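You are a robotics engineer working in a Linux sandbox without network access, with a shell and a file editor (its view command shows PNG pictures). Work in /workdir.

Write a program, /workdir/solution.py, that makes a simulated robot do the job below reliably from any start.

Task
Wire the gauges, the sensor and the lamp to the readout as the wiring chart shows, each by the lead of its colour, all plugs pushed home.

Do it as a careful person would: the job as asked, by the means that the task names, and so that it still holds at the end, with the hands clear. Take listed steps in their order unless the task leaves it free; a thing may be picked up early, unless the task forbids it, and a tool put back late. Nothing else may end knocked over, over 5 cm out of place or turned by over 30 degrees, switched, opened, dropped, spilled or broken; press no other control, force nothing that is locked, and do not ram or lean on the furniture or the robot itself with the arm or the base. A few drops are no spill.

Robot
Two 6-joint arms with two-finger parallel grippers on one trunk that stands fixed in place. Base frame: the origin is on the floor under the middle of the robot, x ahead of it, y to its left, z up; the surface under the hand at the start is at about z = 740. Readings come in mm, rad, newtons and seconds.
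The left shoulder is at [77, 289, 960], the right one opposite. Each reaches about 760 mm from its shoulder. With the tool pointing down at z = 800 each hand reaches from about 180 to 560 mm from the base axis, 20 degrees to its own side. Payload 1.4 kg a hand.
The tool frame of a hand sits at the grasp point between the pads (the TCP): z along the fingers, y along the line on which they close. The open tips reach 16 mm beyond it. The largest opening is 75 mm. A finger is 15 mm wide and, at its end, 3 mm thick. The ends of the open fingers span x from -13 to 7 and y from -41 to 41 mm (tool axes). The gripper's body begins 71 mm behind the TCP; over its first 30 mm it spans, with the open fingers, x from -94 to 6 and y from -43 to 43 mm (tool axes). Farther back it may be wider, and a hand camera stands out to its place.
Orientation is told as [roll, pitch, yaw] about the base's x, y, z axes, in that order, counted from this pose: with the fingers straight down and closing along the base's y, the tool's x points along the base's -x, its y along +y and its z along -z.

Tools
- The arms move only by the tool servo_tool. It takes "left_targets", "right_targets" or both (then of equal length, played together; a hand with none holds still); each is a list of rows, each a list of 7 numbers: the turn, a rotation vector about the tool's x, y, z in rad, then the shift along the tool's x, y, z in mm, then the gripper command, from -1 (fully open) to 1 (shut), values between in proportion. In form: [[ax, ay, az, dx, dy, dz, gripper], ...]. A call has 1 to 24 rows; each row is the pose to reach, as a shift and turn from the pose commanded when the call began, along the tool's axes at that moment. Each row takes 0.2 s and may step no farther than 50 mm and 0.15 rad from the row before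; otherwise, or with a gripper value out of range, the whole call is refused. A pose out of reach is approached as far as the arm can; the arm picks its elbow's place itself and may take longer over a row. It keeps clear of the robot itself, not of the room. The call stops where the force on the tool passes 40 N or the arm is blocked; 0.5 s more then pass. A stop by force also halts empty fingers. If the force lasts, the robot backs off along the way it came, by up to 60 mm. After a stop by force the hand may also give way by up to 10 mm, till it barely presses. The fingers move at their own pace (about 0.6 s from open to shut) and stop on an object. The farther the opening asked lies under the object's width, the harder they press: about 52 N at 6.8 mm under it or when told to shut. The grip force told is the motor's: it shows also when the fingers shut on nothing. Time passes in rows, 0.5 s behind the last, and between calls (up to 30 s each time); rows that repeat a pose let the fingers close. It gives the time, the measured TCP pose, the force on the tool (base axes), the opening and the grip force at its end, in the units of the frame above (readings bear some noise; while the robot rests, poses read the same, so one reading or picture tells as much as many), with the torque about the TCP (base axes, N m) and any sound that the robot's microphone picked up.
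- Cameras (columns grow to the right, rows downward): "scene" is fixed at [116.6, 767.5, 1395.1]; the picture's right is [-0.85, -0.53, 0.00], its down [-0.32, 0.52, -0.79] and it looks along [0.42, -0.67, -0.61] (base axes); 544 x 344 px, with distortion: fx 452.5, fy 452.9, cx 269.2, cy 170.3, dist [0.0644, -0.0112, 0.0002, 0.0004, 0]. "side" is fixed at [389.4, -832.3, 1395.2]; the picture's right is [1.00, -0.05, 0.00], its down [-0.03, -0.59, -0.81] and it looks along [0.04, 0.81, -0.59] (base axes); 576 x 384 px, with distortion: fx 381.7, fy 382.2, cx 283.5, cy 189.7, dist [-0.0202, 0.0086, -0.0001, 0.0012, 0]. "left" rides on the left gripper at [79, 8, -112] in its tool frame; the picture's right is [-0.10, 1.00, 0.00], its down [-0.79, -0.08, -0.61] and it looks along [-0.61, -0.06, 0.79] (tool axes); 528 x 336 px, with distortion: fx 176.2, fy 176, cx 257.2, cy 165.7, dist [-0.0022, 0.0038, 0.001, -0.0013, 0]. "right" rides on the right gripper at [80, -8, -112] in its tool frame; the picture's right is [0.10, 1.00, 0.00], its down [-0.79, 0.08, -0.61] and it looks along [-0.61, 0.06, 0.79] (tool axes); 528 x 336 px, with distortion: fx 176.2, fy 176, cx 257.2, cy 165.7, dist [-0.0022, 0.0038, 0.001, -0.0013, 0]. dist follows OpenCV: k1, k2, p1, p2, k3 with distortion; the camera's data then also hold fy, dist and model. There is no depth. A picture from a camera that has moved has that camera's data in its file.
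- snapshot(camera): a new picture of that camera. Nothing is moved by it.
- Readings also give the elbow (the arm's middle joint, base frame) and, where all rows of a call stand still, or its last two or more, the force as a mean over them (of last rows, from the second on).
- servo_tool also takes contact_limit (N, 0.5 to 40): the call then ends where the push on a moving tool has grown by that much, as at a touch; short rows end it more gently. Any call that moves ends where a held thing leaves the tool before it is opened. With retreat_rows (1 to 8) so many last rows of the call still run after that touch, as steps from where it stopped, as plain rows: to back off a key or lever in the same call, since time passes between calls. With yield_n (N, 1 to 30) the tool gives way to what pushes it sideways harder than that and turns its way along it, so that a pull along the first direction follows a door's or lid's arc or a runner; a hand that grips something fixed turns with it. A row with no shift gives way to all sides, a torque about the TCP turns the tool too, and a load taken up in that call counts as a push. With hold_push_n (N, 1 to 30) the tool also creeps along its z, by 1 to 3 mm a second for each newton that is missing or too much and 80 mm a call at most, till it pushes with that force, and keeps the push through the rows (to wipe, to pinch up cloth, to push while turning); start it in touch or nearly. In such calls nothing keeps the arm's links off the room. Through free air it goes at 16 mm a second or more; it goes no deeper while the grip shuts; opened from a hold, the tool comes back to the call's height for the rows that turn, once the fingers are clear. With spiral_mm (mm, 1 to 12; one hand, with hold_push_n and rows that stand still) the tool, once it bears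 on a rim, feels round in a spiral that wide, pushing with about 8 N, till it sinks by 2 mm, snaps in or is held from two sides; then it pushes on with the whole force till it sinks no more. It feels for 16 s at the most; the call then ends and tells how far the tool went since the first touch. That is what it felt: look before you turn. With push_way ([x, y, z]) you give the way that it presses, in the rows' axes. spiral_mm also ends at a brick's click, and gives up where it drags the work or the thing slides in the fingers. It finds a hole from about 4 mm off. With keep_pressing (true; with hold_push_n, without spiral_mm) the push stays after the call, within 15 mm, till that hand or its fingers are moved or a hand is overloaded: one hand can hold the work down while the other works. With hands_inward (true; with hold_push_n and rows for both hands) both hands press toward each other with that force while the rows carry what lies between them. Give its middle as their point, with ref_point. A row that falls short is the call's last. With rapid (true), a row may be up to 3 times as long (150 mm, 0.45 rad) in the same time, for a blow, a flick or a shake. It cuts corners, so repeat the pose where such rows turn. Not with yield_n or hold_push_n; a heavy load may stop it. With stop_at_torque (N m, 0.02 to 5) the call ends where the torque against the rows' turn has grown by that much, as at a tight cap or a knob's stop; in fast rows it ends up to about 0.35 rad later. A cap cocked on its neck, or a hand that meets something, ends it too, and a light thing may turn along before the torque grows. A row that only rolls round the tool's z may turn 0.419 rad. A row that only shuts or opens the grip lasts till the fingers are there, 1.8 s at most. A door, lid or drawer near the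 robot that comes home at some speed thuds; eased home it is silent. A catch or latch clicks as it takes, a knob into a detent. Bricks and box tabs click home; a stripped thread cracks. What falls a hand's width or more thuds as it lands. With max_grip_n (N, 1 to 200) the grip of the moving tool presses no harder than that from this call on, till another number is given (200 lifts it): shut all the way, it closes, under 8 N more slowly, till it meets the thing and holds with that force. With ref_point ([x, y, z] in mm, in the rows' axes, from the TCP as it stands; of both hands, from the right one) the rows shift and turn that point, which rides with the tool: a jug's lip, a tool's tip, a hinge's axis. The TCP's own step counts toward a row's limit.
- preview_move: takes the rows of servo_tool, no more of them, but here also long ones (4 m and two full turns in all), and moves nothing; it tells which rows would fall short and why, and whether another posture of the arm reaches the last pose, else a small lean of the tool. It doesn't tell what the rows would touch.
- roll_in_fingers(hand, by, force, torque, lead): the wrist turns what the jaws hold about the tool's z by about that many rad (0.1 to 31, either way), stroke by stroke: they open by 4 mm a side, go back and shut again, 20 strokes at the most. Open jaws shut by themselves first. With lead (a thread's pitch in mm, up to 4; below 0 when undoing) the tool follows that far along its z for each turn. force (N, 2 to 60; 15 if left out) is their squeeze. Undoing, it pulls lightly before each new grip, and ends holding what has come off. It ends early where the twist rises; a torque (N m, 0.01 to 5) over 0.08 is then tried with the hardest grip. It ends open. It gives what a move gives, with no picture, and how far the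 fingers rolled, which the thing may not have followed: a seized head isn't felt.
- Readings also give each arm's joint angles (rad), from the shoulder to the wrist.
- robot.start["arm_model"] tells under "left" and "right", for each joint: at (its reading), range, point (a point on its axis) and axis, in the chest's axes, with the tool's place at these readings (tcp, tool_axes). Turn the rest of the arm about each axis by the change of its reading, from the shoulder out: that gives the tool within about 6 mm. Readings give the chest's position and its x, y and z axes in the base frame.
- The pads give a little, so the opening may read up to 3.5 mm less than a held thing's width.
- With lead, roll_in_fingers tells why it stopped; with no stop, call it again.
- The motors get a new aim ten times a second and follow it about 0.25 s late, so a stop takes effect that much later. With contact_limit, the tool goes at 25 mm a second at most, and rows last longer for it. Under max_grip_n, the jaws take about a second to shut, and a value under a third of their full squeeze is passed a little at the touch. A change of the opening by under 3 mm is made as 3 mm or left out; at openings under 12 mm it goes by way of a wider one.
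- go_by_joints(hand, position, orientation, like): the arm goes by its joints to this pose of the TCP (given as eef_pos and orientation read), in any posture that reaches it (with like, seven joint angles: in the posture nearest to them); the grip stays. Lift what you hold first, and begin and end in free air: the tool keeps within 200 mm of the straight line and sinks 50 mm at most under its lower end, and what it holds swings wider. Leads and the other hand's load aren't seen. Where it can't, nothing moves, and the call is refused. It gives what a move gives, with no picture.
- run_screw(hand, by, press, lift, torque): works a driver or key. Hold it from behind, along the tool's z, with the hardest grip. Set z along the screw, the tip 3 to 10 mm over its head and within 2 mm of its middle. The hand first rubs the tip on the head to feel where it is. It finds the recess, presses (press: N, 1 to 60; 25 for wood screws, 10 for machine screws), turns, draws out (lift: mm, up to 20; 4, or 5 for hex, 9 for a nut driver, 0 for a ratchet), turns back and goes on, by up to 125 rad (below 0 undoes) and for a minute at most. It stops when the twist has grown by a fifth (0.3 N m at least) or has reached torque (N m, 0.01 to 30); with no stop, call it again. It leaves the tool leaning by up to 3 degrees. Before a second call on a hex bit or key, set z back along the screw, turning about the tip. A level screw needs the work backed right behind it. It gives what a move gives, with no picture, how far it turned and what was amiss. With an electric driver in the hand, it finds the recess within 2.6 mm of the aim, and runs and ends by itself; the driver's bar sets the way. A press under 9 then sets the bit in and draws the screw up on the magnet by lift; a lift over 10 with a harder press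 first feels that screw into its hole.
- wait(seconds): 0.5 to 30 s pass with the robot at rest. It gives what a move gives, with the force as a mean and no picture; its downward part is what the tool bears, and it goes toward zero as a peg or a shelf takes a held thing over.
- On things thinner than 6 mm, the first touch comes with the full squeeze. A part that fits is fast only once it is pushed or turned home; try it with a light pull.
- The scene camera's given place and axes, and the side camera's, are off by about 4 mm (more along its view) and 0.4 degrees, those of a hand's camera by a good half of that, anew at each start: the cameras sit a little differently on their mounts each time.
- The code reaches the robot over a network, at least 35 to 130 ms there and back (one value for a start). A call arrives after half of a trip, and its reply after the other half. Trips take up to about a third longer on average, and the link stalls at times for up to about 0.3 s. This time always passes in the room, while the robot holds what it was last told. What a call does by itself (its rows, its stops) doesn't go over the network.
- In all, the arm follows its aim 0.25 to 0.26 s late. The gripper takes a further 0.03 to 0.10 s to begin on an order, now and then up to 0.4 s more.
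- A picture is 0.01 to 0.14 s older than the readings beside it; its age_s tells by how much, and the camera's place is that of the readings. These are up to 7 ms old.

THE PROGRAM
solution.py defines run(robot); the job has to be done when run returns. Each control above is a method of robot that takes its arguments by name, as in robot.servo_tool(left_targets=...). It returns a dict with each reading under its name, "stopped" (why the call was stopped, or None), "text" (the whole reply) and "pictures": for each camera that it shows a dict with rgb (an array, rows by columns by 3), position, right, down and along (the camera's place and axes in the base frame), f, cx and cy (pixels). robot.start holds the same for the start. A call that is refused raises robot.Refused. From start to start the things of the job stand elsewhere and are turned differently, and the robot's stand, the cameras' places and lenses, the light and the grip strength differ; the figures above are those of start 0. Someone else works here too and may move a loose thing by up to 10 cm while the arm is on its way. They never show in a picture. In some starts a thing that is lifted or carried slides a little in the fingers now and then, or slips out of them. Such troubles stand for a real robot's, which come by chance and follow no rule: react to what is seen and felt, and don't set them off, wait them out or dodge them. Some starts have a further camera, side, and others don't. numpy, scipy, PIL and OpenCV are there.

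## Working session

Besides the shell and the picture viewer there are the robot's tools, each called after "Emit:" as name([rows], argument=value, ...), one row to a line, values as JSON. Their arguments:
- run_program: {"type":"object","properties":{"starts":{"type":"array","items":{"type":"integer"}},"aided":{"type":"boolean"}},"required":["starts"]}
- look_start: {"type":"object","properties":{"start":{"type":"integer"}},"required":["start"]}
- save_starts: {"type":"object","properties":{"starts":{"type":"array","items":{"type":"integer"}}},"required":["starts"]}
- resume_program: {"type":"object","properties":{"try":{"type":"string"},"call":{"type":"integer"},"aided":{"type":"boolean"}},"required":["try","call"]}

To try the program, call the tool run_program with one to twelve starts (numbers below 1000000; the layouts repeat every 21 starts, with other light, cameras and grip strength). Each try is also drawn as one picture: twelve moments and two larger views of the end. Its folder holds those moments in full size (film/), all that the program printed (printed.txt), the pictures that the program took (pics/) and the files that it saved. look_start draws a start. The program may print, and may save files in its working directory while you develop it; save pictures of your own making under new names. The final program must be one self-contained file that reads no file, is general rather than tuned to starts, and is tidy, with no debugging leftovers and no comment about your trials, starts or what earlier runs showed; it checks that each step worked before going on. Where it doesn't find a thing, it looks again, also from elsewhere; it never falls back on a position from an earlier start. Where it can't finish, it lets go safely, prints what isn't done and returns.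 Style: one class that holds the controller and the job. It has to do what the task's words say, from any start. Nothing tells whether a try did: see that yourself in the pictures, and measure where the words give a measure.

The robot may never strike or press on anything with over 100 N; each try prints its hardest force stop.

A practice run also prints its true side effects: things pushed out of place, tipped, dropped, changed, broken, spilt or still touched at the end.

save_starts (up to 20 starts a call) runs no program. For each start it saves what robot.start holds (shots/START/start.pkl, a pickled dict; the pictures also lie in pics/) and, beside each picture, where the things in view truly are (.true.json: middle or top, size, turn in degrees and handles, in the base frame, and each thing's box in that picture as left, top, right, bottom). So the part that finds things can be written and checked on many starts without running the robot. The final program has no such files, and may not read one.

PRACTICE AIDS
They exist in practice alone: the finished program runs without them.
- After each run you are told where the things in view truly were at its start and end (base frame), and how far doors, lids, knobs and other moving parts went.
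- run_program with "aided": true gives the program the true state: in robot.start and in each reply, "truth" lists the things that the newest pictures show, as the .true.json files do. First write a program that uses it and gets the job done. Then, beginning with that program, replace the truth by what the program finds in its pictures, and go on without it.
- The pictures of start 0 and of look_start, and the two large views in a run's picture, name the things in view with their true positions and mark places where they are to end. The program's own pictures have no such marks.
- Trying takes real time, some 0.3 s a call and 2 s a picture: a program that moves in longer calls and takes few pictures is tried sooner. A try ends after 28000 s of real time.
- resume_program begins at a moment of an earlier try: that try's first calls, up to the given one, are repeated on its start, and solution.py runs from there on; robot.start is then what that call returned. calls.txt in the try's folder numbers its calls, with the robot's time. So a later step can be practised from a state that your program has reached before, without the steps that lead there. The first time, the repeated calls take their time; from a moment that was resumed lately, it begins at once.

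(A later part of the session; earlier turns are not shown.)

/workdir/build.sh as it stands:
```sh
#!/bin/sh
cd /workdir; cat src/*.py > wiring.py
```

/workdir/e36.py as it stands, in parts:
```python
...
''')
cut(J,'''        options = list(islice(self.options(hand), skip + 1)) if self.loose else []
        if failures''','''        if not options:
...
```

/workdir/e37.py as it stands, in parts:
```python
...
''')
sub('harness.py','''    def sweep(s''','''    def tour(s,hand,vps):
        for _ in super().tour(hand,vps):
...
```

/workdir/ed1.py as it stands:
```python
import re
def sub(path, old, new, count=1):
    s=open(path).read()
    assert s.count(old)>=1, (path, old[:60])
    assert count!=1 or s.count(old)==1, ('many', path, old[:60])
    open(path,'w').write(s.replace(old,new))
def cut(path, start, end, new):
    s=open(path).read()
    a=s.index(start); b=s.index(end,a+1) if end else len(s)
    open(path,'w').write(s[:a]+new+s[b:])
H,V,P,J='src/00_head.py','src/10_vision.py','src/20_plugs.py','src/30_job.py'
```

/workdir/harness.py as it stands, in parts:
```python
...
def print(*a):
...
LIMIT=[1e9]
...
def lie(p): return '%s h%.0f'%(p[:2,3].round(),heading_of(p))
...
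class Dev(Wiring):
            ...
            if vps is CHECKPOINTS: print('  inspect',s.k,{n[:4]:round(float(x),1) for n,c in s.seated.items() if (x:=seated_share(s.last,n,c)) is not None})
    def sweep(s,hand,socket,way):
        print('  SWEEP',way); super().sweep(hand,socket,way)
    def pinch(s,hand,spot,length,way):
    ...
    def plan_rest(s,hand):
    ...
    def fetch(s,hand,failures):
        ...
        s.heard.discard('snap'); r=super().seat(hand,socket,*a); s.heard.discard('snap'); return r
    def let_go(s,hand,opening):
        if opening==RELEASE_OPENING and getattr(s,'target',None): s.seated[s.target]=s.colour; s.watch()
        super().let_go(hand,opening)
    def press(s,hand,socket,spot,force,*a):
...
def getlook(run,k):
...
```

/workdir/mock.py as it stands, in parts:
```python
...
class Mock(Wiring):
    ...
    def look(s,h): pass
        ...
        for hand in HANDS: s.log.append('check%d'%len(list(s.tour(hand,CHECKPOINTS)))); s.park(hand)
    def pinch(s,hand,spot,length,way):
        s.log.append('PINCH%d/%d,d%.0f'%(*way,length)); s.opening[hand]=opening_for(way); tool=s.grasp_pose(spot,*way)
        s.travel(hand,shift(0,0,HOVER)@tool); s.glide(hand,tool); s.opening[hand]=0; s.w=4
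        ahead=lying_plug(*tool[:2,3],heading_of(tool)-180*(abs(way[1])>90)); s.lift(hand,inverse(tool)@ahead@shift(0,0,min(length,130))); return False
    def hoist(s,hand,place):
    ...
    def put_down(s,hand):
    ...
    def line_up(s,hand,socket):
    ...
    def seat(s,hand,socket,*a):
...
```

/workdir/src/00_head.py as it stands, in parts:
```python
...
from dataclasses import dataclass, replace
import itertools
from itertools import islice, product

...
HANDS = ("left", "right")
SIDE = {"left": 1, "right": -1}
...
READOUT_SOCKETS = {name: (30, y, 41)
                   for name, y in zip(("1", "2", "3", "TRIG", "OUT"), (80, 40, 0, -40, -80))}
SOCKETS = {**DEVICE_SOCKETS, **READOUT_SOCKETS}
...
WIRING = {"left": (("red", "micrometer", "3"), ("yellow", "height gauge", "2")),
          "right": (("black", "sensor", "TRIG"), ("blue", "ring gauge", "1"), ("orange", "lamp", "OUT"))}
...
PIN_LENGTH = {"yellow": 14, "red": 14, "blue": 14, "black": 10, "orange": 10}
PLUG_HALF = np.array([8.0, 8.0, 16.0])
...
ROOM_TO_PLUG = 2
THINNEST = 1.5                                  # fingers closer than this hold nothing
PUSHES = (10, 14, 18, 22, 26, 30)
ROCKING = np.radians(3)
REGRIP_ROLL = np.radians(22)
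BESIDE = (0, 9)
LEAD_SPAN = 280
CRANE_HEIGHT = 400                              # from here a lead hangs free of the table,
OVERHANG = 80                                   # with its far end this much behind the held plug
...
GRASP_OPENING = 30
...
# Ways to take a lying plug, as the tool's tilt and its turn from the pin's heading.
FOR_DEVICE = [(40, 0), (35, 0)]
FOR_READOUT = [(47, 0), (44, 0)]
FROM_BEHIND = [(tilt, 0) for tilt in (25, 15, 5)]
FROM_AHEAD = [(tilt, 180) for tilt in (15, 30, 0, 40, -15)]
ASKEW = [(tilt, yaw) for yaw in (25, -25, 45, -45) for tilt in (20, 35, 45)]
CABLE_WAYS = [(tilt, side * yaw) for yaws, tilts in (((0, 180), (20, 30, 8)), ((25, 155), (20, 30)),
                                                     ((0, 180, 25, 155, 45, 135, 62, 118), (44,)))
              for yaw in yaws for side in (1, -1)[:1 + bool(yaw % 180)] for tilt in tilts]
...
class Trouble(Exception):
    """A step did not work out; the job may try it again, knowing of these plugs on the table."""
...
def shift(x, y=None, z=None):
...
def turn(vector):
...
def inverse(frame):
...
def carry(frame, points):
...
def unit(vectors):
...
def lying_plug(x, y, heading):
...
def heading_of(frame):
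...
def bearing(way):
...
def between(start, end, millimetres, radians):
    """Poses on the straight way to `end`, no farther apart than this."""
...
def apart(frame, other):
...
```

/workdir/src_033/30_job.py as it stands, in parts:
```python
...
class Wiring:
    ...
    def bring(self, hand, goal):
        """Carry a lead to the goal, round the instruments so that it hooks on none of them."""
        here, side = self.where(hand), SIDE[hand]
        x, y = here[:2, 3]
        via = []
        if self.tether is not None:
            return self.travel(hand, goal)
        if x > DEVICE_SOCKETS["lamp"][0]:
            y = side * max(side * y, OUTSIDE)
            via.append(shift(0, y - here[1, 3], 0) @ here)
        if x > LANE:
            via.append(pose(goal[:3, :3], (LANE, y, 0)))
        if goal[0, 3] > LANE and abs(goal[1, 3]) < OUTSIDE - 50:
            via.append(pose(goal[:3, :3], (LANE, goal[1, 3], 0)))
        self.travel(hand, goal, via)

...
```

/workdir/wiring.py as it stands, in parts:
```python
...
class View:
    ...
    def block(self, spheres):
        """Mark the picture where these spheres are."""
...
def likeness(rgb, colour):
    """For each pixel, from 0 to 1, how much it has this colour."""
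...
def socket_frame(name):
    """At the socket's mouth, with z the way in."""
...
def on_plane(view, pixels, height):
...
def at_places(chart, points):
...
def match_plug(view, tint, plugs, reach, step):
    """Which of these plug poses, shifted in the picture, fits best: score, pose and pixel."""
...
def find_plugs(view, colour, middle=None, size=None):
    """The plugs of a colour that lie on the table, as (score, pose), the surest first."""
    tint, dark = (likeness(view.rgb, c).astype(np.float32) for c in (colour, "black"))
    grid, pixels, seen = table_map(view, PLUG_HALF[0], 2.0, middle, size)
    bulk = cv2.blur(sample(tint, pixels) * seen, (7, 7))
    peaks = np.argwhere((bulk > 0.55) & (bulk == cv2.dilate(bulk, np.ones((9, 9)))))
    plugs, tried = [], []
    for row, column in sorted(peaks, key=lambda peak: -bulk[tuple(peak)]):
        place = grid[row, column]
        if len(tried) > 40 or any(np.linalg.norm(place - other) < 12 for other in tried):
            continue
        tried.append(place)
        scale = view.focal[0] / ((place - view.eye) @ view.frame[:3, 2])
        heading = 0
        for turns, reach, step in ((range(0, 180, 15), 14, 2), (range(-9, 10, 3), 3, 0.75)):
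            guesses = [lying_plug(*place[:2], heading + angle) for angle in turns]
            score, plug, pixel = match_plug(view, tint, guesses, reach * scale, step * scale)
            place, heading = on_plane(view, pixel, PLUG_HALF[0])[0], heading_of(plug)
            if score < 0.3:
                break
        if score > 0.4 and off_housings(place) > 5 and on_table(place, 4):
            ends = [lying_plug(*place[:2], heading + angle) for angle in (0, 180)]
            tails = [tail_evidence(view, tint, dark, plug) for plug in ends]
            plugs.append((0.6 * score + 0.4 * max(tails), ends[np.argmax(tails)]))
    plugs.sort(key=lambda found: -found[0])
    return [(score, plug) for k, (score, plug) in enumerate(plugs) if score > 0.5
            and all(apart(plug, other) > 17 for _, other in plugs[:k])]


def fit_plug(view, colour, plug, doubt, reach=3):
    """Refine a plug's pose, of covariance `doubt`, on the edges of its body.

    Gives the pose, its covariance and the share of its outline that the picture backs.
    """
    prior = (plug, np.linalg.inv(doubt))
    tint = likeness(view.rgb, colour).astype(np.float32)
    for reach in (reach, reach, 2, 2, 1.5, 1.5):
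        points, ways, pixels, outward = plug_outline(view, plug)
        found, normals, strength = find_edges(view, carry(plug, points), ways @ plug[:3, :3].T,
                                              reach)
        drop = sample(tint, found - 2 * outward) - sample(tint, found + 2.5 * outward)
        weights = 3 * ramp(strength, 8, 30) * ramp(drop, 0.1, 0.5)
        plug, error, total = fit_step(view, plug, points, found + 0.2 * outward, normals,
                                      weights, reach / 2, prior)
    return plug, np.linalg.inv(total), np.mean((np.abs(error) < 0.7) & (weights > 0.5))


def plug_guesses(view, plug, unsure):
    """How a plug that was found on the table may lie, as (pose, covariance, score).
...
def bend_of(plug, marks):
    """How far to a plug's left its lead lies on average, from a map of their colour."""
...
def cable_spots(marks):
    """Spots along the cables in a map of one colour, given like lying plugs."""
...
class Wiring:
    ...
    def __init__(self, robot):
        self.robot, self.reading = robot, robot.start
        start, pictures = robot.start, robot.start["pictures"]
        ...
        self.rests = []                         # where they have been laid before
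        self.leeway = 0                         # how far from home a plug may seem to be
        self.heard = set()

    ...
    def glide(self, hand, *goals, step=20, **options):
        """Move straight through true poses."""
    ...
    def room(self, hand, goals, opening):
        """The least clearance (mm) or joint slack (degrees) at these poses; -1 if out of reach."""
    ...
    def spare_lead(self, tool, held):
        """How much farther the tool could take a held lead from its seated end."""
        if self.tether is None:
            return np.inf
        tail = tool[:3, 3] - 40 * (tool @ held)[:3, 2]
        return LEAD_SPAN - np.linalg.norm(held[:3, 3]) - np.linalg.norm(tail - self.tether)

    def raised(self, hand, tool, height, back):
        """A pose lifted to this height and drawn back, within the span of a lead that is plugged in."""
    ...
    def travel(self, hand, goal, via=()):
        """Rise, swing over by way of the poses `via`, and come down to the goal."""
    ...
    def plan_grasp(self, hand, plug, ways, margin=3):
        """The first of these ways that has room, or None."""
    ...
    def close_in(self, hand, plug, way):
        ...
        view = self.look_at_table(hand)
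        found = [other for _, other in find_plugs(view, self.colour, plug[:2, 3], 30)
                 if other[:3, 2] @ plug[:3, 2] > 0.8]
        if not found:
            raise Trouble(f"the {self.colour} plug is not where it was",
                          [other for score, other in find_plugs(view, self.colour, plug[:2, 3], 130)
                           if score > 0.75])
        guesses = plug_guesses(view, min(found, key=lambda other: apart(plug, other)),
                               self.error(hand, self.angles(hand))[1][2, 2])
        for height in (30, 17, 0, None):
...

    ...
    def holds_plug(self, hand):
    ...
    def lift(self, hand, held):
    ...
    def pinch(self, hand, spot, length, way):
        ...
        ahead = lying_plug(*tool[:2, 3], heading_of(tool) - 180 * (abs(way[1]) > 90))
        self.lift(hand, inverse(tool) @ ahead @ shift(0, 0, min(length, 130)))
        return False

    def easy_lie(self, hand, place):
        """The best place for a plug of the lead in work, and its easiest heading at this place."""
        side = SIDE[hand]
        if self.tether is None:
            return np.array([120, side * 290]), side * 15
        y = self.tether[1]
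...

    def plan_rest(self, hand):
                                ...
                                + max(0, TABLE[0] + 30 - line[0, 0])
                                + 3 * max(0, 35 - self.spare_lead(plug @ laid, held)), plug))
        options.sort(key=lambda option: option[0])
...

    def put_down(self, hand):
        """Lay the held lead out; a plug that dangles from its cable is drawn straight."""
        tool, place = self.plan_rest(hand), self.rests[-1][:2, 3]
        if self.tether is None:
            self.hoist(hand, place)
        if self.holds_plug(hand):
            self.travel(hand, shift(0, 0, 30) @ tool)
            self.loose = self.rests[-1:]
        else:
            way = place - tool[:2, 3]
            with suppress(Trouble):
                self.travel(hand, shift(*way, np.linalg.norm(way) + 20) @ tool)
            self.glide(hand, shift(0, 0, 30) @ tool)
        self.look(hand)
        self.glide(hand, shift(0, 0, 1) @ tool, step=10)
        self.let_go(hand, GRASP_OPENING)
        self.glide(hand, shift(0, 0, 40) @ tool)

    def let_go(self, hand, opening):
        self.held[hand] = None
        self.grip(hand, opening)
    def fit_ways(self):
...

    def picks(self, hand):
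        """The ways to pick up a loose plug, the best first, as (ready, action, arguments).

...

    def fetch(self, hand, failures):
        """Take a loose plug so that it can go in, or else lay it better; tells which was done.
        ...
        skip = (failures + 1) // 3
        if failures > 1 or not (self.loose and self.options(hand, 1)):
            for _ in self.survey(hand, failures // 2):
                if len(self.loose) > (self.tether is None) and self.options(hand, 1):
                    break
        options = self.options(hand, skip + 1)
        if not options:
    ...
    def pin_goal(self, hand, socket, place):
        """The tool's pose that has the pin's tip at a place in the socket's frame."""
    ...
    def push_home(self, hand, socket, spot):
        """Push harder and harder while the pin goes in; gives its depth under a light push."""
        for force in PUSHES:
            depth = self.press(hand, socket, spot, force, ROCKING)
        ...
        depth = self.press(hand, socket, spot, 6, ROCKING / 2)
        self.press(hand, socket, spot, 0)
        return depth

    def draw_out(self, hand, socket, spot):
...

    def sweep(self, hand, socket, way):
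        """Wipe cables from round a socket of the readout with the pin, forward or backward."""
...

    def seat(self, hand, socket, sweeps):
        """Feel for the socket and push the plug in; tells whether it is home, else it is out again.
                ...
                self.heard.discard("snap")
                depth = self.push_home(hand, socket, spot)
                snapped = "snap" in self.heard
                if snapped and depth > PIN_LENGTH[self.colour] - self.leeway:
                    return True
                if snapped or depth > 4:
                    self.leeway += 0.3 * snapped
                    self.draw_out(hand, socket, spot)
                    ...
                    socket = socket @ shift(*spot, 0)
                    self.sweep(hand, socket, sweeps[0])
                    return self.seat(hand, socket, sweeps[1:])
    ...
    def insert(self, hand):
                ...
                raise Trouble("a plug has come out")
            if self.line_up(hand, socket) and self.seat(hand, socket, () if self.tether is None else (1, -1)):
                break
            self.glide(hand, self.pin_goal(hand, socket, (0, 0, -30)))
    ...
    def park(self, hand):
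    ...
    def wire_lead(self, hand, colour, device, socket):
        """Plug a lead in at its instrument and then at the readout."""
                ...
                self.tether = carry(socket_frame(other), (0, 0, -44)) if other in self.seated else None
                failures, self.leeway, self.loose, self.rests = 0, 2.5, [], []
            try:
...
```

View /workdir/v/a.png

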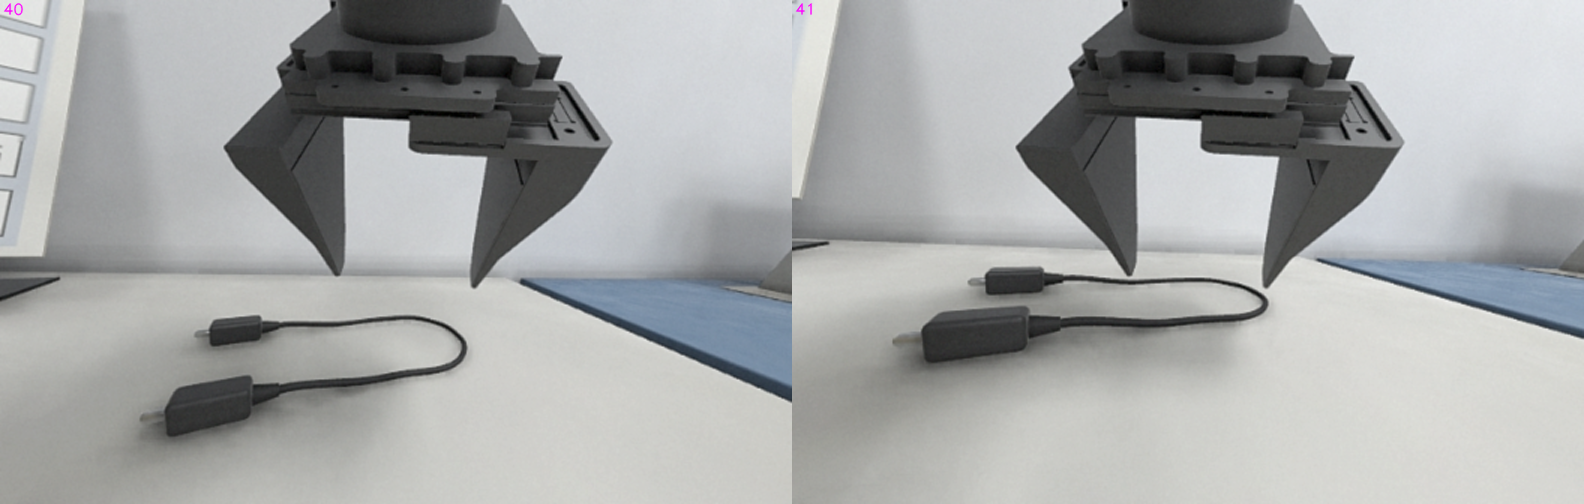

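```bash
cd /workdir; cat > e39.py <<'E'
from ed1 import *
sub(H,"THINNEST = 1.5 ","THINNEST = 0.6 ")
sub(H,"import itertools\nfrom itertools import islice, product","from itertools import islice, product")
sub(H,"""FOR_DEVICE = [(40, 0), (35, 0)]
FOR_READOUT = [(47, 0), (44, 0)]""","""FOR_DEVICE = [(40, 0), (35, 0), (40, 15), (40, -15), (40, 30), (40, -30)]
FOR_READOUT = [(47, 0), (44, 0), (46, 15), (46, -15), (46, 30), (46, -30)]""")
sub(H,"PUSHES = (10, 14, 18, 22, 26, 30)\n","""PUSHES = (10, 14, 18, 22, 26, 30)
USUAL_PUSH = 22                                 # a plug that needs more has something under it,
SPRING_BACK = 1.9                               # and so has one that stays this far out
# Strokes that wipe cables from round a socket of the readout: forward, outward.
SWEEPS = ((0, 50), (36, 6), (-30, 10), (25, 40))
""")
# pitched plugs
sub(P,"""        heading = 0
        for turns, reach, step in ((range(0, 180, 15), 14, 2), (range(-9, 10, 3), 3, 0.75)):
            guesses = [lying_plug(*place[:2], heading + angle) for angle in turns]
            score, plug, pixel = match_plug(view, tint, guesses, reach * scale, step * scale)
            place, heading = on_plane(view, pixel, PLUG_HALF[0])[0], heading_of(plug)
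""","""        heading = 0
        for turns, reach, step in ((range(0, 180, 15), 14, 2), (range(-9, 10, 3), 3, 0.75)):
            guesses = [lying_plug(*place[:2], heading + angle) for angle in turns]
            score, plug, pixel = match_plug(view, tint, guesses, reach * scale, step * scale)
            place, heading = on_plane(view, pixel, PLUG_HALF[0])[0], heading_of(plug)
""")
sub(P,"def fit_plug(view",'''def find_propped(view, colour, plug):
    """A plug near this one that its cable holds up on its nose, as a list of one or none.

    It is given like a plug that lies on the table behind it.
    """
    guesses = [lying_plug(*plug[:2, 3], heading_of(plug) + angle) @ turn([0, np.radians(pitch), 0])
               @ turn([0, 0, np.radians(roll)])
               for angle, pitch, roll in product(range(-30, 31, 10), (15, 28), (-30, 0, 30))]
    scale = view.focal[0] / ((plug[:3, 3] - view.eye) @ view.frame[:3, 2])
    tint = likeness(view.rgb, colour).astype(np.float32)
    score, plug, pixel = match_plug(view, tint, guesses, 18 * scale, 1.2 * scale)
    return [lying_plug(*on_plane(view, pixel, PLUG_HALF[0])[0, :2], bearing(plug[:2, 2]))] * int(score > 0.5)


def fit_plug(view''')
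sub(J,"""                 if other[:3, 2] @ plug[:3, 2] > 0.8]
""","""                 if other[:3, 2] @ plug[:3, 2] > 0.8] or find_propped(view, self.colour, plug)
""")
# options
cut(J,"    def picks(self, hand):","    def fetch(self",'''    def picks(self, hand, plugs):
        """The ways to pick up one of these plugs, the best first, as (ready, action, arguments)."""
        gaps, choices = self.gaps(0), []
        for plug in plugs:
            choices += [(max(0, 25 - at_places(gaps, plug[:3, 3])) + extra, plug, ways) for extra, ways in
                        ((0, self.fit_ways()), (4, FROM_BEHIND), (8, FROM_AHEAD), (25, ASKEW))]
        for _, plug, ways in sorted(choices, key=lambda choice: choice[0]):
            way = self.plan_grasp(hand, plug, ways, 8 if ways is ASKEW else 3)
            if way:
                looped = self.tether is not None and not -25 < SIDE[hand] * heading_of(plug) < 110
                yield ways is self.fit_ways() and (bool(self.rests) or not looped), self.pick, (plug, way)

    def pinches(self, hand, shunned):
        """The ways to take the lead in work by its cable, the nearest to a loose plug first."""
        gaps, choices = self.gaps(0), []
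        plugs = self.loose or [lying_plug(*self.easy_lie(hand, np.zeros(2))[0], 0)]
        for spot in cable_spots(self.maps[self.colour]):
            plug = min(plugs, key=lambda other: apart(other, spot))
            if spot[:3, 2] @ (plug - spot)[:3, 3] < 0:
                spot = spot @ turn([np.pi, 0, 0])
            length = apart(plug, spot)
            span = 0 if self.tether is None else np.linalg.norm(spot[:3, 3] - self.tether)
            if span and carry(inverse(spot), plug[:3, 3])[2] < 0.85 * length:
                length = max(length, LEAD_SPAN - span)
            if (apart(plug, spot) > 35 and max(span, length) < LEAD_SPAN and not shunned(plug)
                    and at_places(gaps, spot[:3, 3]) > 12):
                choices.append((length, spot))
        for margin, (length, spot) in product((6, 1), sorted(choices, key=lambda choice: choice[0])[:24]):
            way = self.plan_grasp(hand, spot, CABLE_WAYS, margin)
            if way:
                yield False, self.pinch, (spot, length, way)

    def options(self, hand):
        """The ways to take the lead in work, the best first.

        A lead keeps its bend and loops unless the plug from which it bends outward goes in first.
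        """
        def shunned(plug):
            return (self.tether is None and len(self.rests) < 3
                    and SIDE[hand] * bend_of(plug, self.maps[self.colour]) < -10)

        yield from self.picks(hand, [plug for plug in self.loose if not shunned(plug)])
        yield from self.pinches(hand, shunned)
        yield from self.picks(hand, [plug for plug in self.loose if shunned(plug)])

''')
sub(J,"""not (self.loose and self.options(hand, 1)):""","""not (self.loose and any(self.options(hand))):""")
sub(J,"""(self.tether is None) and self.options(hand, 1):""","""(self.tether is None) and any(self.options(hand)):""")
sub(J,"options = self.options(hand, skip + 1)","options = list(islice(self.options(hand), skip + 1))")
# drag instead of hoist
sub(J,"""        self.lift(hand, inverse(tool) @ ahead @ shift(0, 0, min(length, 130)))
""","""        self.rests.append(spot @ shift(0, 0, min(length, 130)))
        self.lift(hand, inverse(tool) @ ahead @ shift(0, 0, min(length, 130)))
""")
sub(J,"""        if self.tether is None:
            return np.array([120, side * 290]), side * 15
        y = self.tether[1]
        return np.array([80, y + side * 200]), bearing(place - (-30, y + side * 70))
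""","""        if self.tether is not None:
            y = self.tether[1]
            return np.array([80, y + side * 180]), bearing(place - (-30, y + side * 70))
        if self.held[hand] is None or self.holds_plug(hand) or not self.rests:
            return np.array([120, side * 290]), side * 15
        return self.rests[-1][:2, 3], heading_of(self.rests[-1])
""")
sub(J,'''"""The best place for a plug of the lead in work, and its easiest heading at this place."""''',
'''"""The best place for a plug of the lead in work, and its easiest heading at this place.

        A lead that is held by its cable keeps its shape if it is only drawn a short way.
        """''')
sub(J,"3 * max(0, 35 - self.spare_lead(plug @ laid, held))","3 * max(0, 55 - self.spare_lead(plug @ laid, held))")
sub(J,"""        if self.tether is None:
            self.hoist(hand, place)
        if self.holds_plug(hand):
            self.travel(hand, shift(0, 0, 30) @ tool)
            self.loose = self.rests[-1:]
""","""        if self.holds_plug(hand):
            if self.tether is None:
                self.hoist(hand, place)
                self.loose = self.rests[-1:]
            self.travel(hand, shift(0, 0, 30) @ tool)
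""")
# seating
sub(J,"        self.leeway = 0                         # how far from home a plug may seem to be\n","        self.fair_push = USUAL_PUSH             # the most that its plug should need\n")
sub(J,"failures, self.leeway, self.loose, self.rests = 0, 2.5, [], []","failures, self.fair_push, self.loose, self.rests = 0, USUAL_PUSH, [], []")
sub(J,'''gives its depth under a light push."""
        for force in PUSHES:''','''gives that force, and the depth once it eases."""
        for force in PUSHES:''')
sub(J,"""        self.press(hand, socket, spot, 0)
        return depth
""","""        self.press(hand, socket, spot, 0)
        return force, depth
""")
cut(J,"    def sweep(self","    def seat(self",'''    def sweep(self, hand, socket, forward, outward):
        """Wipe cables from round a socket of the readout with the pin, as far as there is room."""
        down = self.pin_goal(hand, socket, (0, 0, 0))
        line = np.array([forward, SIDE[hand] * outward])
        for back, share in ((18, 1), (13, 1), (18, 0.6), (13, 0.6), (13, 0.35)):
            start, end = -back * unit(line), share * line
            stroke = [shift(*place, z) @ down
                      for place, z in ((start, 20), (start, 0), ((0, 0), 0), (end, 0), ((0, 0), 0))]
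            if self.room(hand, stroke, 16) > 0:
                self.glide(hand, *stroke, step=8)
                break

''')
sub(J,"""                depth = self.push_home(hand, socket, spot)
""","""                force, depth = self.push_home(hand, socket, spot)
""")
sub(J,"if snapped and depth > PIN_LENGTH[self.colour] - self.leeway:","if snapped and force <= self.fair_push and depth > PIN_LENGTH[self.colour] - SPRING_BACK:")
sub(J,"self.leeway += 0.3 * snapped","self.fair_push += 2 * snapped")
sub(J,"self.sweep(hand, socket, sweeps[0])","self.sweep(hand, socket, *sweeps[0])")
sub(J,"""            if self.line_up(hand, socket) and self.seat(hand, socket, () if self.tether is None else (1, -1)):
""","""            if self.line_up(hand, socket) and self.seat(hand, socket, SWEEPS * (self.target in READOUT_SOCKETS)):
""")
sub('harness.py',"""    def sweep(s,hand,socket,way):
        print('  SWEEP',way); super().sweep(hand,socket,way)""","""    def sweep(s,hand,socket,*way):
        print('  SWEEP',way); super().sweep(hand,socket,*way)""")
sub('harness.py',"def pinch(s,hand,spot,length,way):","def pinch(s,hand,spot,length,way):")
sub('mock.py',"s.lift(hand,inverse(tool)@ahead@shift(0,0,min(length,130))); return False","s.rests.append(spot@shift(0,0,min(length,130))); s.B=max(s.L[s.colour],key=lambda p:apart(p,spot)); s.lift(hand,inverse(tool)@ahead@shift(0,0,min(length,130))); return False")
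E
python e39.py; sh build.sh; cat > t77.py <<'E'
from harness import *
for d in sorted(glob.glob('runs/037*')):
    run=d.split('/')[-1]; L=[l.strip() for l in open(d+'/log.txt')]
    for i,l in enumerate(L):
        if l.startswith('PICK'):
            nxt=[m for m in L[i+1:i+5] if m.startswith(('look','Trying'))]
            if len(nxt)>1 and 'not where' in nxt[1]:
                k=int(nxt[0].split()[1]); D=getlook(run,k); v=D['view']
                x,y,h=map(float,re.match(r'PICK \[ *(\S+) +(\S+) *\] h(\S+)',l).groups()); plug=lying_plug(x,y,h)
                v.block([(*carry(socket_frame(n),(0,0,z)),11) for n in D['seated'] for z in (-9,-23)])
                t=min([t for t in D['truth'] if t[0].startswith(D['colour'])],key=lambda t:np.linalg.norm(t[1][:2]-(x,y)))
                t0=time.time(); r=find_propped(v,D['colour'],plug)
                print(run[-2:],k,D['colour'],lie(plug),'->',[lie(p) for p in r],'true',t[1].round(),t[2],t[3])
E
python t77.py
```

```text
24 49 black [  29. -182.] h99 -> ['[  23. -178.] h99'] true [  24. -187.   15.] -141.0 71
24 56 black [  45. -370.] h-79 -> [] true [  41. -319.   14.] 144.0 68
24 58 black [  46. -317.] h-36 -> ['[  49. -320.] h-36'] true [  41. -319.   14.] 144.0 68
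24 60 black [  46. -317.] h-39 -> ['[  50. -323.] h-39'] true [  41. -319.   14.] 144.0 68
24 62 black [  46. -317.] h-36 -> ['[  51. -321.] h-36'] true [  41. -319.   14.] 144.0 68
24 68 black [  43. -316.] h-123 -> ['[  39. -316.] h-133'] true [  41. -318.   13.] 144.0 70
24 70 black [  42. -314.] h-111 -> ['[  48. -319.] h-81'] true [  41. -318.   13.] 144.0 70
24 79 black [  93. -202.] h63 -> ['[  94. -196.] h63'] true [  87. -205.   15.] -118.0 64
24 81 black [  93. -201.] h66 -> ['[  93. -194.] h66'] true [  87. -205.   15.] -118.0 64
24 88 black [  45. -420.] h-101 -> [] true [  50. -318.   16.] 86.0 74
24 91 black [  55. -317.] h-21 -> ['[  59. -321.] h-21'] true [  50. -318.   16.] 86.0 74
24 93 black [  56. -317.] h-21 -> ['[  63. -320.] h-21'] true [  50. -318.   16.] 86.0 74
24 95 black [  54. -317.] h-21 -> ['[  63. -321.] h-11'] true [  50. -318.   16.] 86.0 74
24 104 black [ 220. -345.] h-11 -> [] true [ 197. -296.   12.] 120.0 78
24 168 black [  70. -345.] h-60 -> [] true [  86. -327.   11.] 83.0 78
25 31 yellow [ 70. 395.] h48 -> [] true [ 65. 338.   8.] 40.0 90
26 31 yellow [ 70. 395.] h49 -> [] true [ 69. 319.   8.] 55.0 90
26 45 black [  45. -395.] h-37 -> ['[  71. -404.] h-7'] true [  66. -408.   11.] 112.0 90
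27 37 yellow [ 70. 395.] h40 -> [] true [ 62. 322.   8.] 54.0 90
28 49 black [ 120. -295.] h-31 -> [] true [ 187. -269.   10.] -176.0 84
28 89 blue [  95. -320.] h-65 -> [] true [ 101. -222.    8.] -151.0 90
28 96 blue [  70. -220.] h-19 -> ['[  74. -222.] h-49'] true [  75. -217.    8.] -147.0 90
28 108 blue [ 120. -320.] h-50 -> [] true [ 100. -225.    8.] -149.0 90
28 139 blue [ 145. -320.] h-34 -> [] true [ 111. -215.    8.] -139.0 90
28 176 blue [  95. -320.] h-65 -> [] true [  90. -252.    8.] -149.0 90
28 199 blue [  66. -262.] h-72 -> ['[  68. -268.] h-72'] true [  68. -257.    8.] -157.0 88
28 206 blue [  70. -170.] h-12 -> [] true [  82. -167.    9.] -110.0 85
30 43 black [ 220. -320.] h1 -> ['[ 220. -311.] h31'] true [ 222. -308.    8.] -77.0 90
32 23 red [ 95. 345.] h79 -> [] true [ 87. 278.   8.] 127.0 90
36 53 yellow [ 70. 395.] h41 -> [] true [ 47. 252.  10.] 173.0 90
36 76 yellow [ 70. 395.] h41 -> [] true [ 37. 329.  10.] 158.0 90
36 109 black [  95. -320.] h-50 -> ['[  75. -312.] h-50'] true [  79. -295.    8.] -1.0 90
36 115 black [  20. -345.] h-69 -> [] true [  46. -283.    8.] -21.0 90
36 121 black [  20. -395.] h-92 -> [] true [  40. -299.    8.] -27.0 90
36 128 black [  45. -295.] h-76 -> ['[  30. -309.] h-76'] true [  40. -298.    8.] -23.0 90
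36 140 black [ 120. -420.] h-76 -> [] true [  88. -318.    8.] -5.0 90
36 153 black [ 220. -395.] h-41 -> [] true [ 163. -324.    8.] 26.0 90
36 156 black [ 159. -327.] h-87 -> ['[ 159. -314.] h-87'] true [ 163. -324.    8.] 26.0 90
36 163 black [  70. -245.] h20 -> [] true [  60. -323.   10.] -139.0 90
```

```bash
cd /workdir; for r in "range(0,5)" "range(5,10)" "range(10,15)" "range(15,21)"; do python mock.py "$r" "[0]" 0 > "m_${r:6:2}.txt" 2>&1 & done; wait; cat m_*.txt | cut -c1-260; rm m_*.txt
```

```text
0 0 23s 1038 [micr] [3 60] pick40/15 [heig] [2 85] pick40/-15 [sens] pick46/15 [TRIG -75] [ring] [1 165] [lamp] [OUT -80] check2 OK
1 0 32s 1103 [micr] [3 60] [heig] [2 55] PINCH44/-118,d72 HIT-2@put_down1481 HIT-3@put_down1481 HIT-4@put_down1481 HIT-6@put_down1481 HIT-7@put_down1481 HIT-8@put_down1481 HIT-5@put_down1481 rest(145,-370,h66) [sens] [TRIG -100] pick40/-15 [ring] [1 150] pick4
2 0 28s 1225 pick40/15 [micr] [3 60] [heig] [2 55] [sens] [TRIG -100] pick15/180 rest(95,-370,h48) [ring] [1 150] pick15/180 rest(70,-320,h53) [lamp] [OUT -100] check2 OK
3 0 27s 1106 pick40/15 [micr] [3 60] [heig] [2 75] PINCH44/-155,d53 rest(45,-420,h64) [sens] [TRIG -90] pick40/-30 [ring] [1 150] [lamp] [OUT -100] check2 OK
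4 0 13s 1020 [micr] [3 60] [heig] [2 70] pick40/-15 [sens] pick46/15 [TRIG -90] [ring] pick46/15 [1 155] [lamp] [OUT -100] check2 OK
10 0 26s 1078 [micr] [3 60] [heig] [2 70] PINCH30/-155,d44 rest(95,-295,h65) [sens] pick46/15 [TRIG -90] pick40/-30 [ring] [1 155] pick35/0 [lamp] [OUT -100] check2 OK
11 0 20s 1033 [micr] [3 60] pick40/15 [heig] [2 75] pick35/0 [sens] pick46/15 [TRIG -80] pick35/0 [ring] [1 150] [lamp] [OUT -85] check2 OK
12 0 24s 1131 pick15/180 rest(45,395,h-47) [micr] [3 85] pick40/30 [heig] [2 95] pick40/-30 [sens] [TRIG -70] [ring] [1 170] [lamp] [OUT -80] check2 OK
13 0 20s 1029 [micr] [3 60] [heig] [2 75] pick35/0 [sens] pick46/30 [TRIG -90] pick40/-15 [ring] pick46/15 [1 150] pick40/-15 [lamp] [OUT -100] check2 OK
14 0 23s 1108 pick40/30 [micr] [3 60] [heig] [2 85] [sens] pick25/0 rest(145,-370,h-34) [TRIG -75] [ring] [1 165] [lamp] [OUT -80] check2 OK
15 0 27s 1084 pick40/15 [micr] [3 60] [heig] [2 80] PINCH44/-135,d45 rest(95,-220,h97) [sens] [TRIG -85] pick40/-30 [ring] [1 155] [lamp] [OUT -90] check2 OK
16 0 19s 1039 pick40/30 [micr] [3 60] [heig] [2 80] pick40/-15 [sens] pick46/30 [TRIG -85] [ring] pick46/15 [1 155] [lamp] [OUT -90] check2 OK
17 0 31s 1249 pick15/180 rest(120,345,h-57) [micr] [3 85] pick35/0 [heig] [2 95] PINCH44/-45,d37 rest(220,-370,h76) [sens] [TRIG -70] [ring] [1 170] [lamp] [OUT -80] check2 OK
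18 0 25s 1116 pick35/0 [micr] [3 85] [heig] [2 90] pick45/-45 rest(195,-345,h-13) [sens] [TRIG -75] [ring] [1 170] [lamp] [OUT -80] check2 OK
19 0 19s 1096 [micr] [3 60] [heig] [2 50] pick20/-45 rest(120,-295,h-33) [sens] [TRIG -100] [ring] [1 145] pick40/-30 [lamp] [OUT -100] check2 OK
20 0 12s 1084 pick40/30 [micr] [3 60] [heig] [2 85] PINCH44/-62,d44 rest(220,-370,h70) [sens] pick46/15 [TRIG -75] [ring] [1 165] [lamp] [OUT -80] check2 OK
5 0 21s 1027 [micr] [3 60] [heig] [2 75] pick40/-15 [sens] [TRIG -90] pick40/-30 [ring] [1 150] [lamp] [OUT -100] check2 OK
6 0 28s 1178 pick35/45 rest(120,295,h12) [micr] [3 60] [heig] [2 80] pick30/180 rest(95,-470,h66) [sens] [TRIG -85] [ring] [1 155] pick35/0 [lamp] [OUT -90] check2 OK
7 0 22s 1042 [micr] [3 60] pick35/0 [heig] [2 75] pick40/-15 [sens] [TRIG -85] pick40/-15 [ring] [1 155] pick35/0 [lamp] [OUT -90] check2 OK
8 0 20s 1022 pick40/15 [micr] [3 60] pick40/15 [heig] [2 80] [sens] pick46/15 [TRIG -85] [ring] [1 155] [lamp] [OUT -90] check2 OK
9 0 25s 1085 pick35/0 [micr] pick46/-15 [3 60] pick40/30 [heig] [2 80] PINCH30/0,d36 rest(220,-370,h55) [sens] pick46/15 [TRIG -75] [ring] [1 155] [lamp] [OUT -80] check2 OK
```

```bash
cd /workdir; cat > e40.py <<'E'
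from ed1 import *
cut(J,"        found = [other for _, other in find_plugs(view, self.colour, plug[:2, 3], 30)","        guesses = plug_guesses(",'''        found = [other for _, other in find_plugs(view, self.colour, plug[:2, 3], 30)
                 if other[:3, 2] @ plug[:3, 2] > 0.8]
        if not found:
            others = [other for score, other in find_plugs(view, self.colour, plug[:2, 3], 130) if score > 0.75]
            found = [] if any(apart(plug, other) < 50 for other in others) else find_propped(view, self.colour, plug)
            if not found:
                raise Trouble(f"the {self.colour} plug is not where it was", others)
''')
cut(J,"    def put_down(self","    def let_go(",'''    def put_down(self, hand):
        """Lay the held lead out; a plug that dangles from its cable is drawn straight."""
        tool, place = self.plan_rest(hand), self.rests[-1][:2, 3]
        above = start = shift(0, 0, 30) @ tool
        if not self.holds_plug(hand):
            way = place - tool[:2, 3]
            beyond = shift(*way, np.linalg.norm(way) + 20) @ tool
            if self.room(hand, between(above, beyond, 25, 1), 16) > 15:
                start = beyond
        elif self.tether is None:
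            self.hoist(hand, place)
            self.loose = self.rests[-1:]
        self.travel(hand, start)
        self.glide(hand, above)
        self.look(hand)
        self.glide(hand, shift(0, 0, 1) @ tool, step=10)
        self.let_go(hand, GRASP_OPENING)
        self.glide(hand, shift(0, 0, 40) @ tool)

''')
E
python e40.py; sh build.sh; for r in "[1,3]" "[9,10]" "[15,17]" "[20]"; do python mock.py "$r" "[0]" 0 > "m_${r:1:2}.txt" 2>&1 & done; wait; cat m_*.txt | cut -c1-200; rm m_*.txt
cat > solution.py <<'E'
import sys; sys.path.insert(0,'/workdir')
from harness import *
V=int(os.getcwd().split('start')[-1].split('_')[0])%4+1
class X(Dev):
    def room_to_plug(s,hand,socket):
        if V==3 and hand=='left' and s.target in READOUT_SOCKETS and -90<heading_of(socket)<120: return -1
        return super().room_to_plug(hand,socket)
    def approach(s,hand,socket):
        if s.target not in READOUT_SOCKETS or V==3: return super().approach(hand,socket)
        goal=s.pin_goal(hand,socket,(0,0,-30)); away=unit(np.array(SOCKETS[s.target][:2])-s.tether[:2])
        if V==1: cands=[shift(*d*away,z)@goal for d in (60,40,20,0) for z in range(200,19,-10)]
        if V==2: cands=[shift(d,0,z)@goal for d in (60,40,20) for z in range(200,19,-10)]
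        if V==4: cands=[shift(-d,0,z)@goal for d in (70,55,40,25) for z in (10,)]
        for p in cands:
            if s.spare_lead(p,s.held[hand])>12 and s.room(hand,[p,*between(p,goal,30,1)],16)>6:
                print('  VIA',(p-goal)[:3,3].round())
                s.travel(hand,p); s.look(hand)
                if V==2: s.glide(hand,shift(0,0,goal[2,3]-p[2,3]+10)@p)
                return s.glide(hand,goal)
        super().approach(hand,socket)
    def insert(s,hand):
        super().insert(hand)
        if s.target in READOUT_SOCKETS:
            s.look(hand); print('AFTER',s.target,s.k)
def run(robot):
    LIMIT[0]=620
    with suppress(Enough):
        j=X(robot); print('variant',V)
        for hand in HANDS: j.look(hand); j.park(hand)
        for lead in WIRING['left'][::-1 if V==3 else 1]: j.wire_lead('left',*lead)
        j.park('left'); j.wire_lead('right',*WIRING['right'][0])
E
```

```text
1 0 34s 1107 [micr] [3 60] [heig] [2 55] PINCH44/-118,d72 rest(145,-370,h66) [sens] [TRIG -100] pick40/-15 [ring] [1 150] pick40/-30 [lamp] [OUT -100] check2 OK
3 0 21s 1102 pick40/15 [micr] [3 60] [heig] [2 75] PINCH44/-155,d53 rest(45,-420,h64) [sens] [TRIG -90] pick40/-30 [ring] [1 150] [lamp] [OUT -100] check2 OK
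15 0 31s 1082 pick40/15 [micr] [3 60] [heig] [2 80] PINCH44/-135,d45 rest(95,-220,h97) [sens] [TRIG -85] pick40/-30 [ring] [1 155] [lamp] [OUT -90] check2 OK
17 0 22s 1250 pick15/180 rest(120,345,h-57) [micr] [3 85] pick35/0 [heig] [2 95] PINCH44/-45,d37 rest(220,-370,h76) [sens] [TRIG -70] [ring] [1 170] [lamp] [OUT -80] check2 OK
20 0 30s 1084 pick40/30 [micr] [3 60] [heig] [2 85] PINCH44/-62,d44 rest(220,-370,h70) [sens] pick46/15 [TRIG -75] [ring] [1 165] [lamp] [OUT -80] check2 OK
9 0 35s 1164 pick35/0 [micr] pick46/-15 [3 60] pick40/30 [heig] [2 80] PINCH30/0,d36 <the right hand finds no free way.> pick45/-25 rest(220,-320,h1) [sens] [TRIG -75] [ring] [1 155] [lamp] [OUT -80] 
10 0 19s 1077 [micr] [3 60] [heig] [2 70] PINCH30/-155,d44 rest(95,-295,h65) [sens] pick46/15 [TRIG -90] pick40/-30 [ring] [1 155] pick35/0 [lamp] [OUT -100] check2 OK
```

```bash
cd /workdir; ls; cat solution.py; wc -l src/*
```

```text
Cs.pkl
O.pkl
__pycache__
ba.py
build.sh
cam.py
dev.py
e.py
e36.py
e37.py
e38.py
e39.py
e40.py
ed1.py
fitrig.py
handfit.py
harness.py
heldset.pkl
kin.py
lay.py
lg.py
lg.sh
lg2.py
lg3.py
m0.txt
m1.txt
maps.py
mock.py
o1.txt
o2.txt
pics
replay.py
rig.pkl
runs
sheet.py
shots
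show.py
solution.py
src
src_025
src_027
src_029
src_030
src_031
src_033
src_035
src_036
src_037
start0
stub.py
t1.py
t10.py
t11.py
t12.py
t13.py
t14.py
t15.py
t16.py
t17.py
t18.py
t19.py
t2.py
t20.py
t21.py
t22.py
t23.py
t24.py
t3.py
t30.py
t31.py
t32.py
t33.py
t34.py
t35.py
t36.py
t37.py
t38.py
t39.py
t4.py
t40.py
t41.py
t42.py
t43.py
t44.py
t45.py
t46.py
t47.py
t48.py
t49.py
t5.py
t50.py
t51.py
t52.py
t53.py
t54.py
t55.py
t56.py
t57.py
t58.py
t59.py
t6.py
t60.py
t61.py
t62.py
t63.py
t64.py
t65.py
t66.py
t67.py
t68.py
t69.py
t7.out
t7.py
t70.py
t71.py
t72.py
t73.py
t74.py
t75.py
t76.py
t77.py
t8.py
t9.py
util.py
v
vps.pkl
wiring.py
import sys; sys.path.insert(0,'/workdir')
from harness import *
V=int(os.getcwd().split('start')[-1].split('_')[0])%4+1
class X(Dev):
    def room_to_plug(s,hand,socket):
        if V==3 and hand=='left' and s.target in READOUT_SOCKETS and -90<heading_of(socket)<120: return -1
        return super().room_to_plug(hand,socket)
    def approach(s,hand,socket):
        if s.target not in READOUT_SOCKETS or V==3: return super().approach(hand,socket)
        goal=s.pin_goal(hand,socket,(0,0,-30)); away=unit(np.array(SOCKETS[s.target][:2])-s.tether[:2])
        if V==1: cands=[shift(*d*away,z)@goal for d in (60,40,20,0) for z in range(200,19,-10)]
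        if V==2: cands=[shift(d,0,z)@goal for d in (60,40,20) for z in range(200,19,-10)]
        if V==4: cands=[shift(-d,0,z)@goal for d in (70,55,40,25) for z in (10,)]
        for p in cands:
            if s.spare_lead(p,s.held[hand])>12 and s.room(hand,[p,*between(p,goal,30,1)],16)>6:
                print('  VIA',(p-goal)[:3,3].round())
                s.travel(hand,p); s.look(hand)
                if V==2: s.glide(hand,shift(0,0,goal[2,3]-p[2,3]+10)@p)
                return s.glide(hand,goal)
        super().approach(hand,socket)
    def insert(s,hand):
        super().insert(hand)
        if s.target in READOUT_SOCKETS:
            s.look(hand); print('AFTER',s.target,s.k)
def run(robot):
    LIMIT[0]=620
    with suppress(Enough):
        j=X(robot); print('variant',V)
        for hand in HANDS: j.look(hand); j.park(hand)
        for lead in WIRING['left'][::-1 if V==3 else 1]: j.wire_lead('left',*lead)
        j.park('left'); j.wire_lead('right',*WIRING['right'][0])
  363 src/00_head.py
  284 src/10_vision.py
  301 src/20_plugs.py
  862 src/30_job.py
    4 src/40_run.py
 1814 total
```

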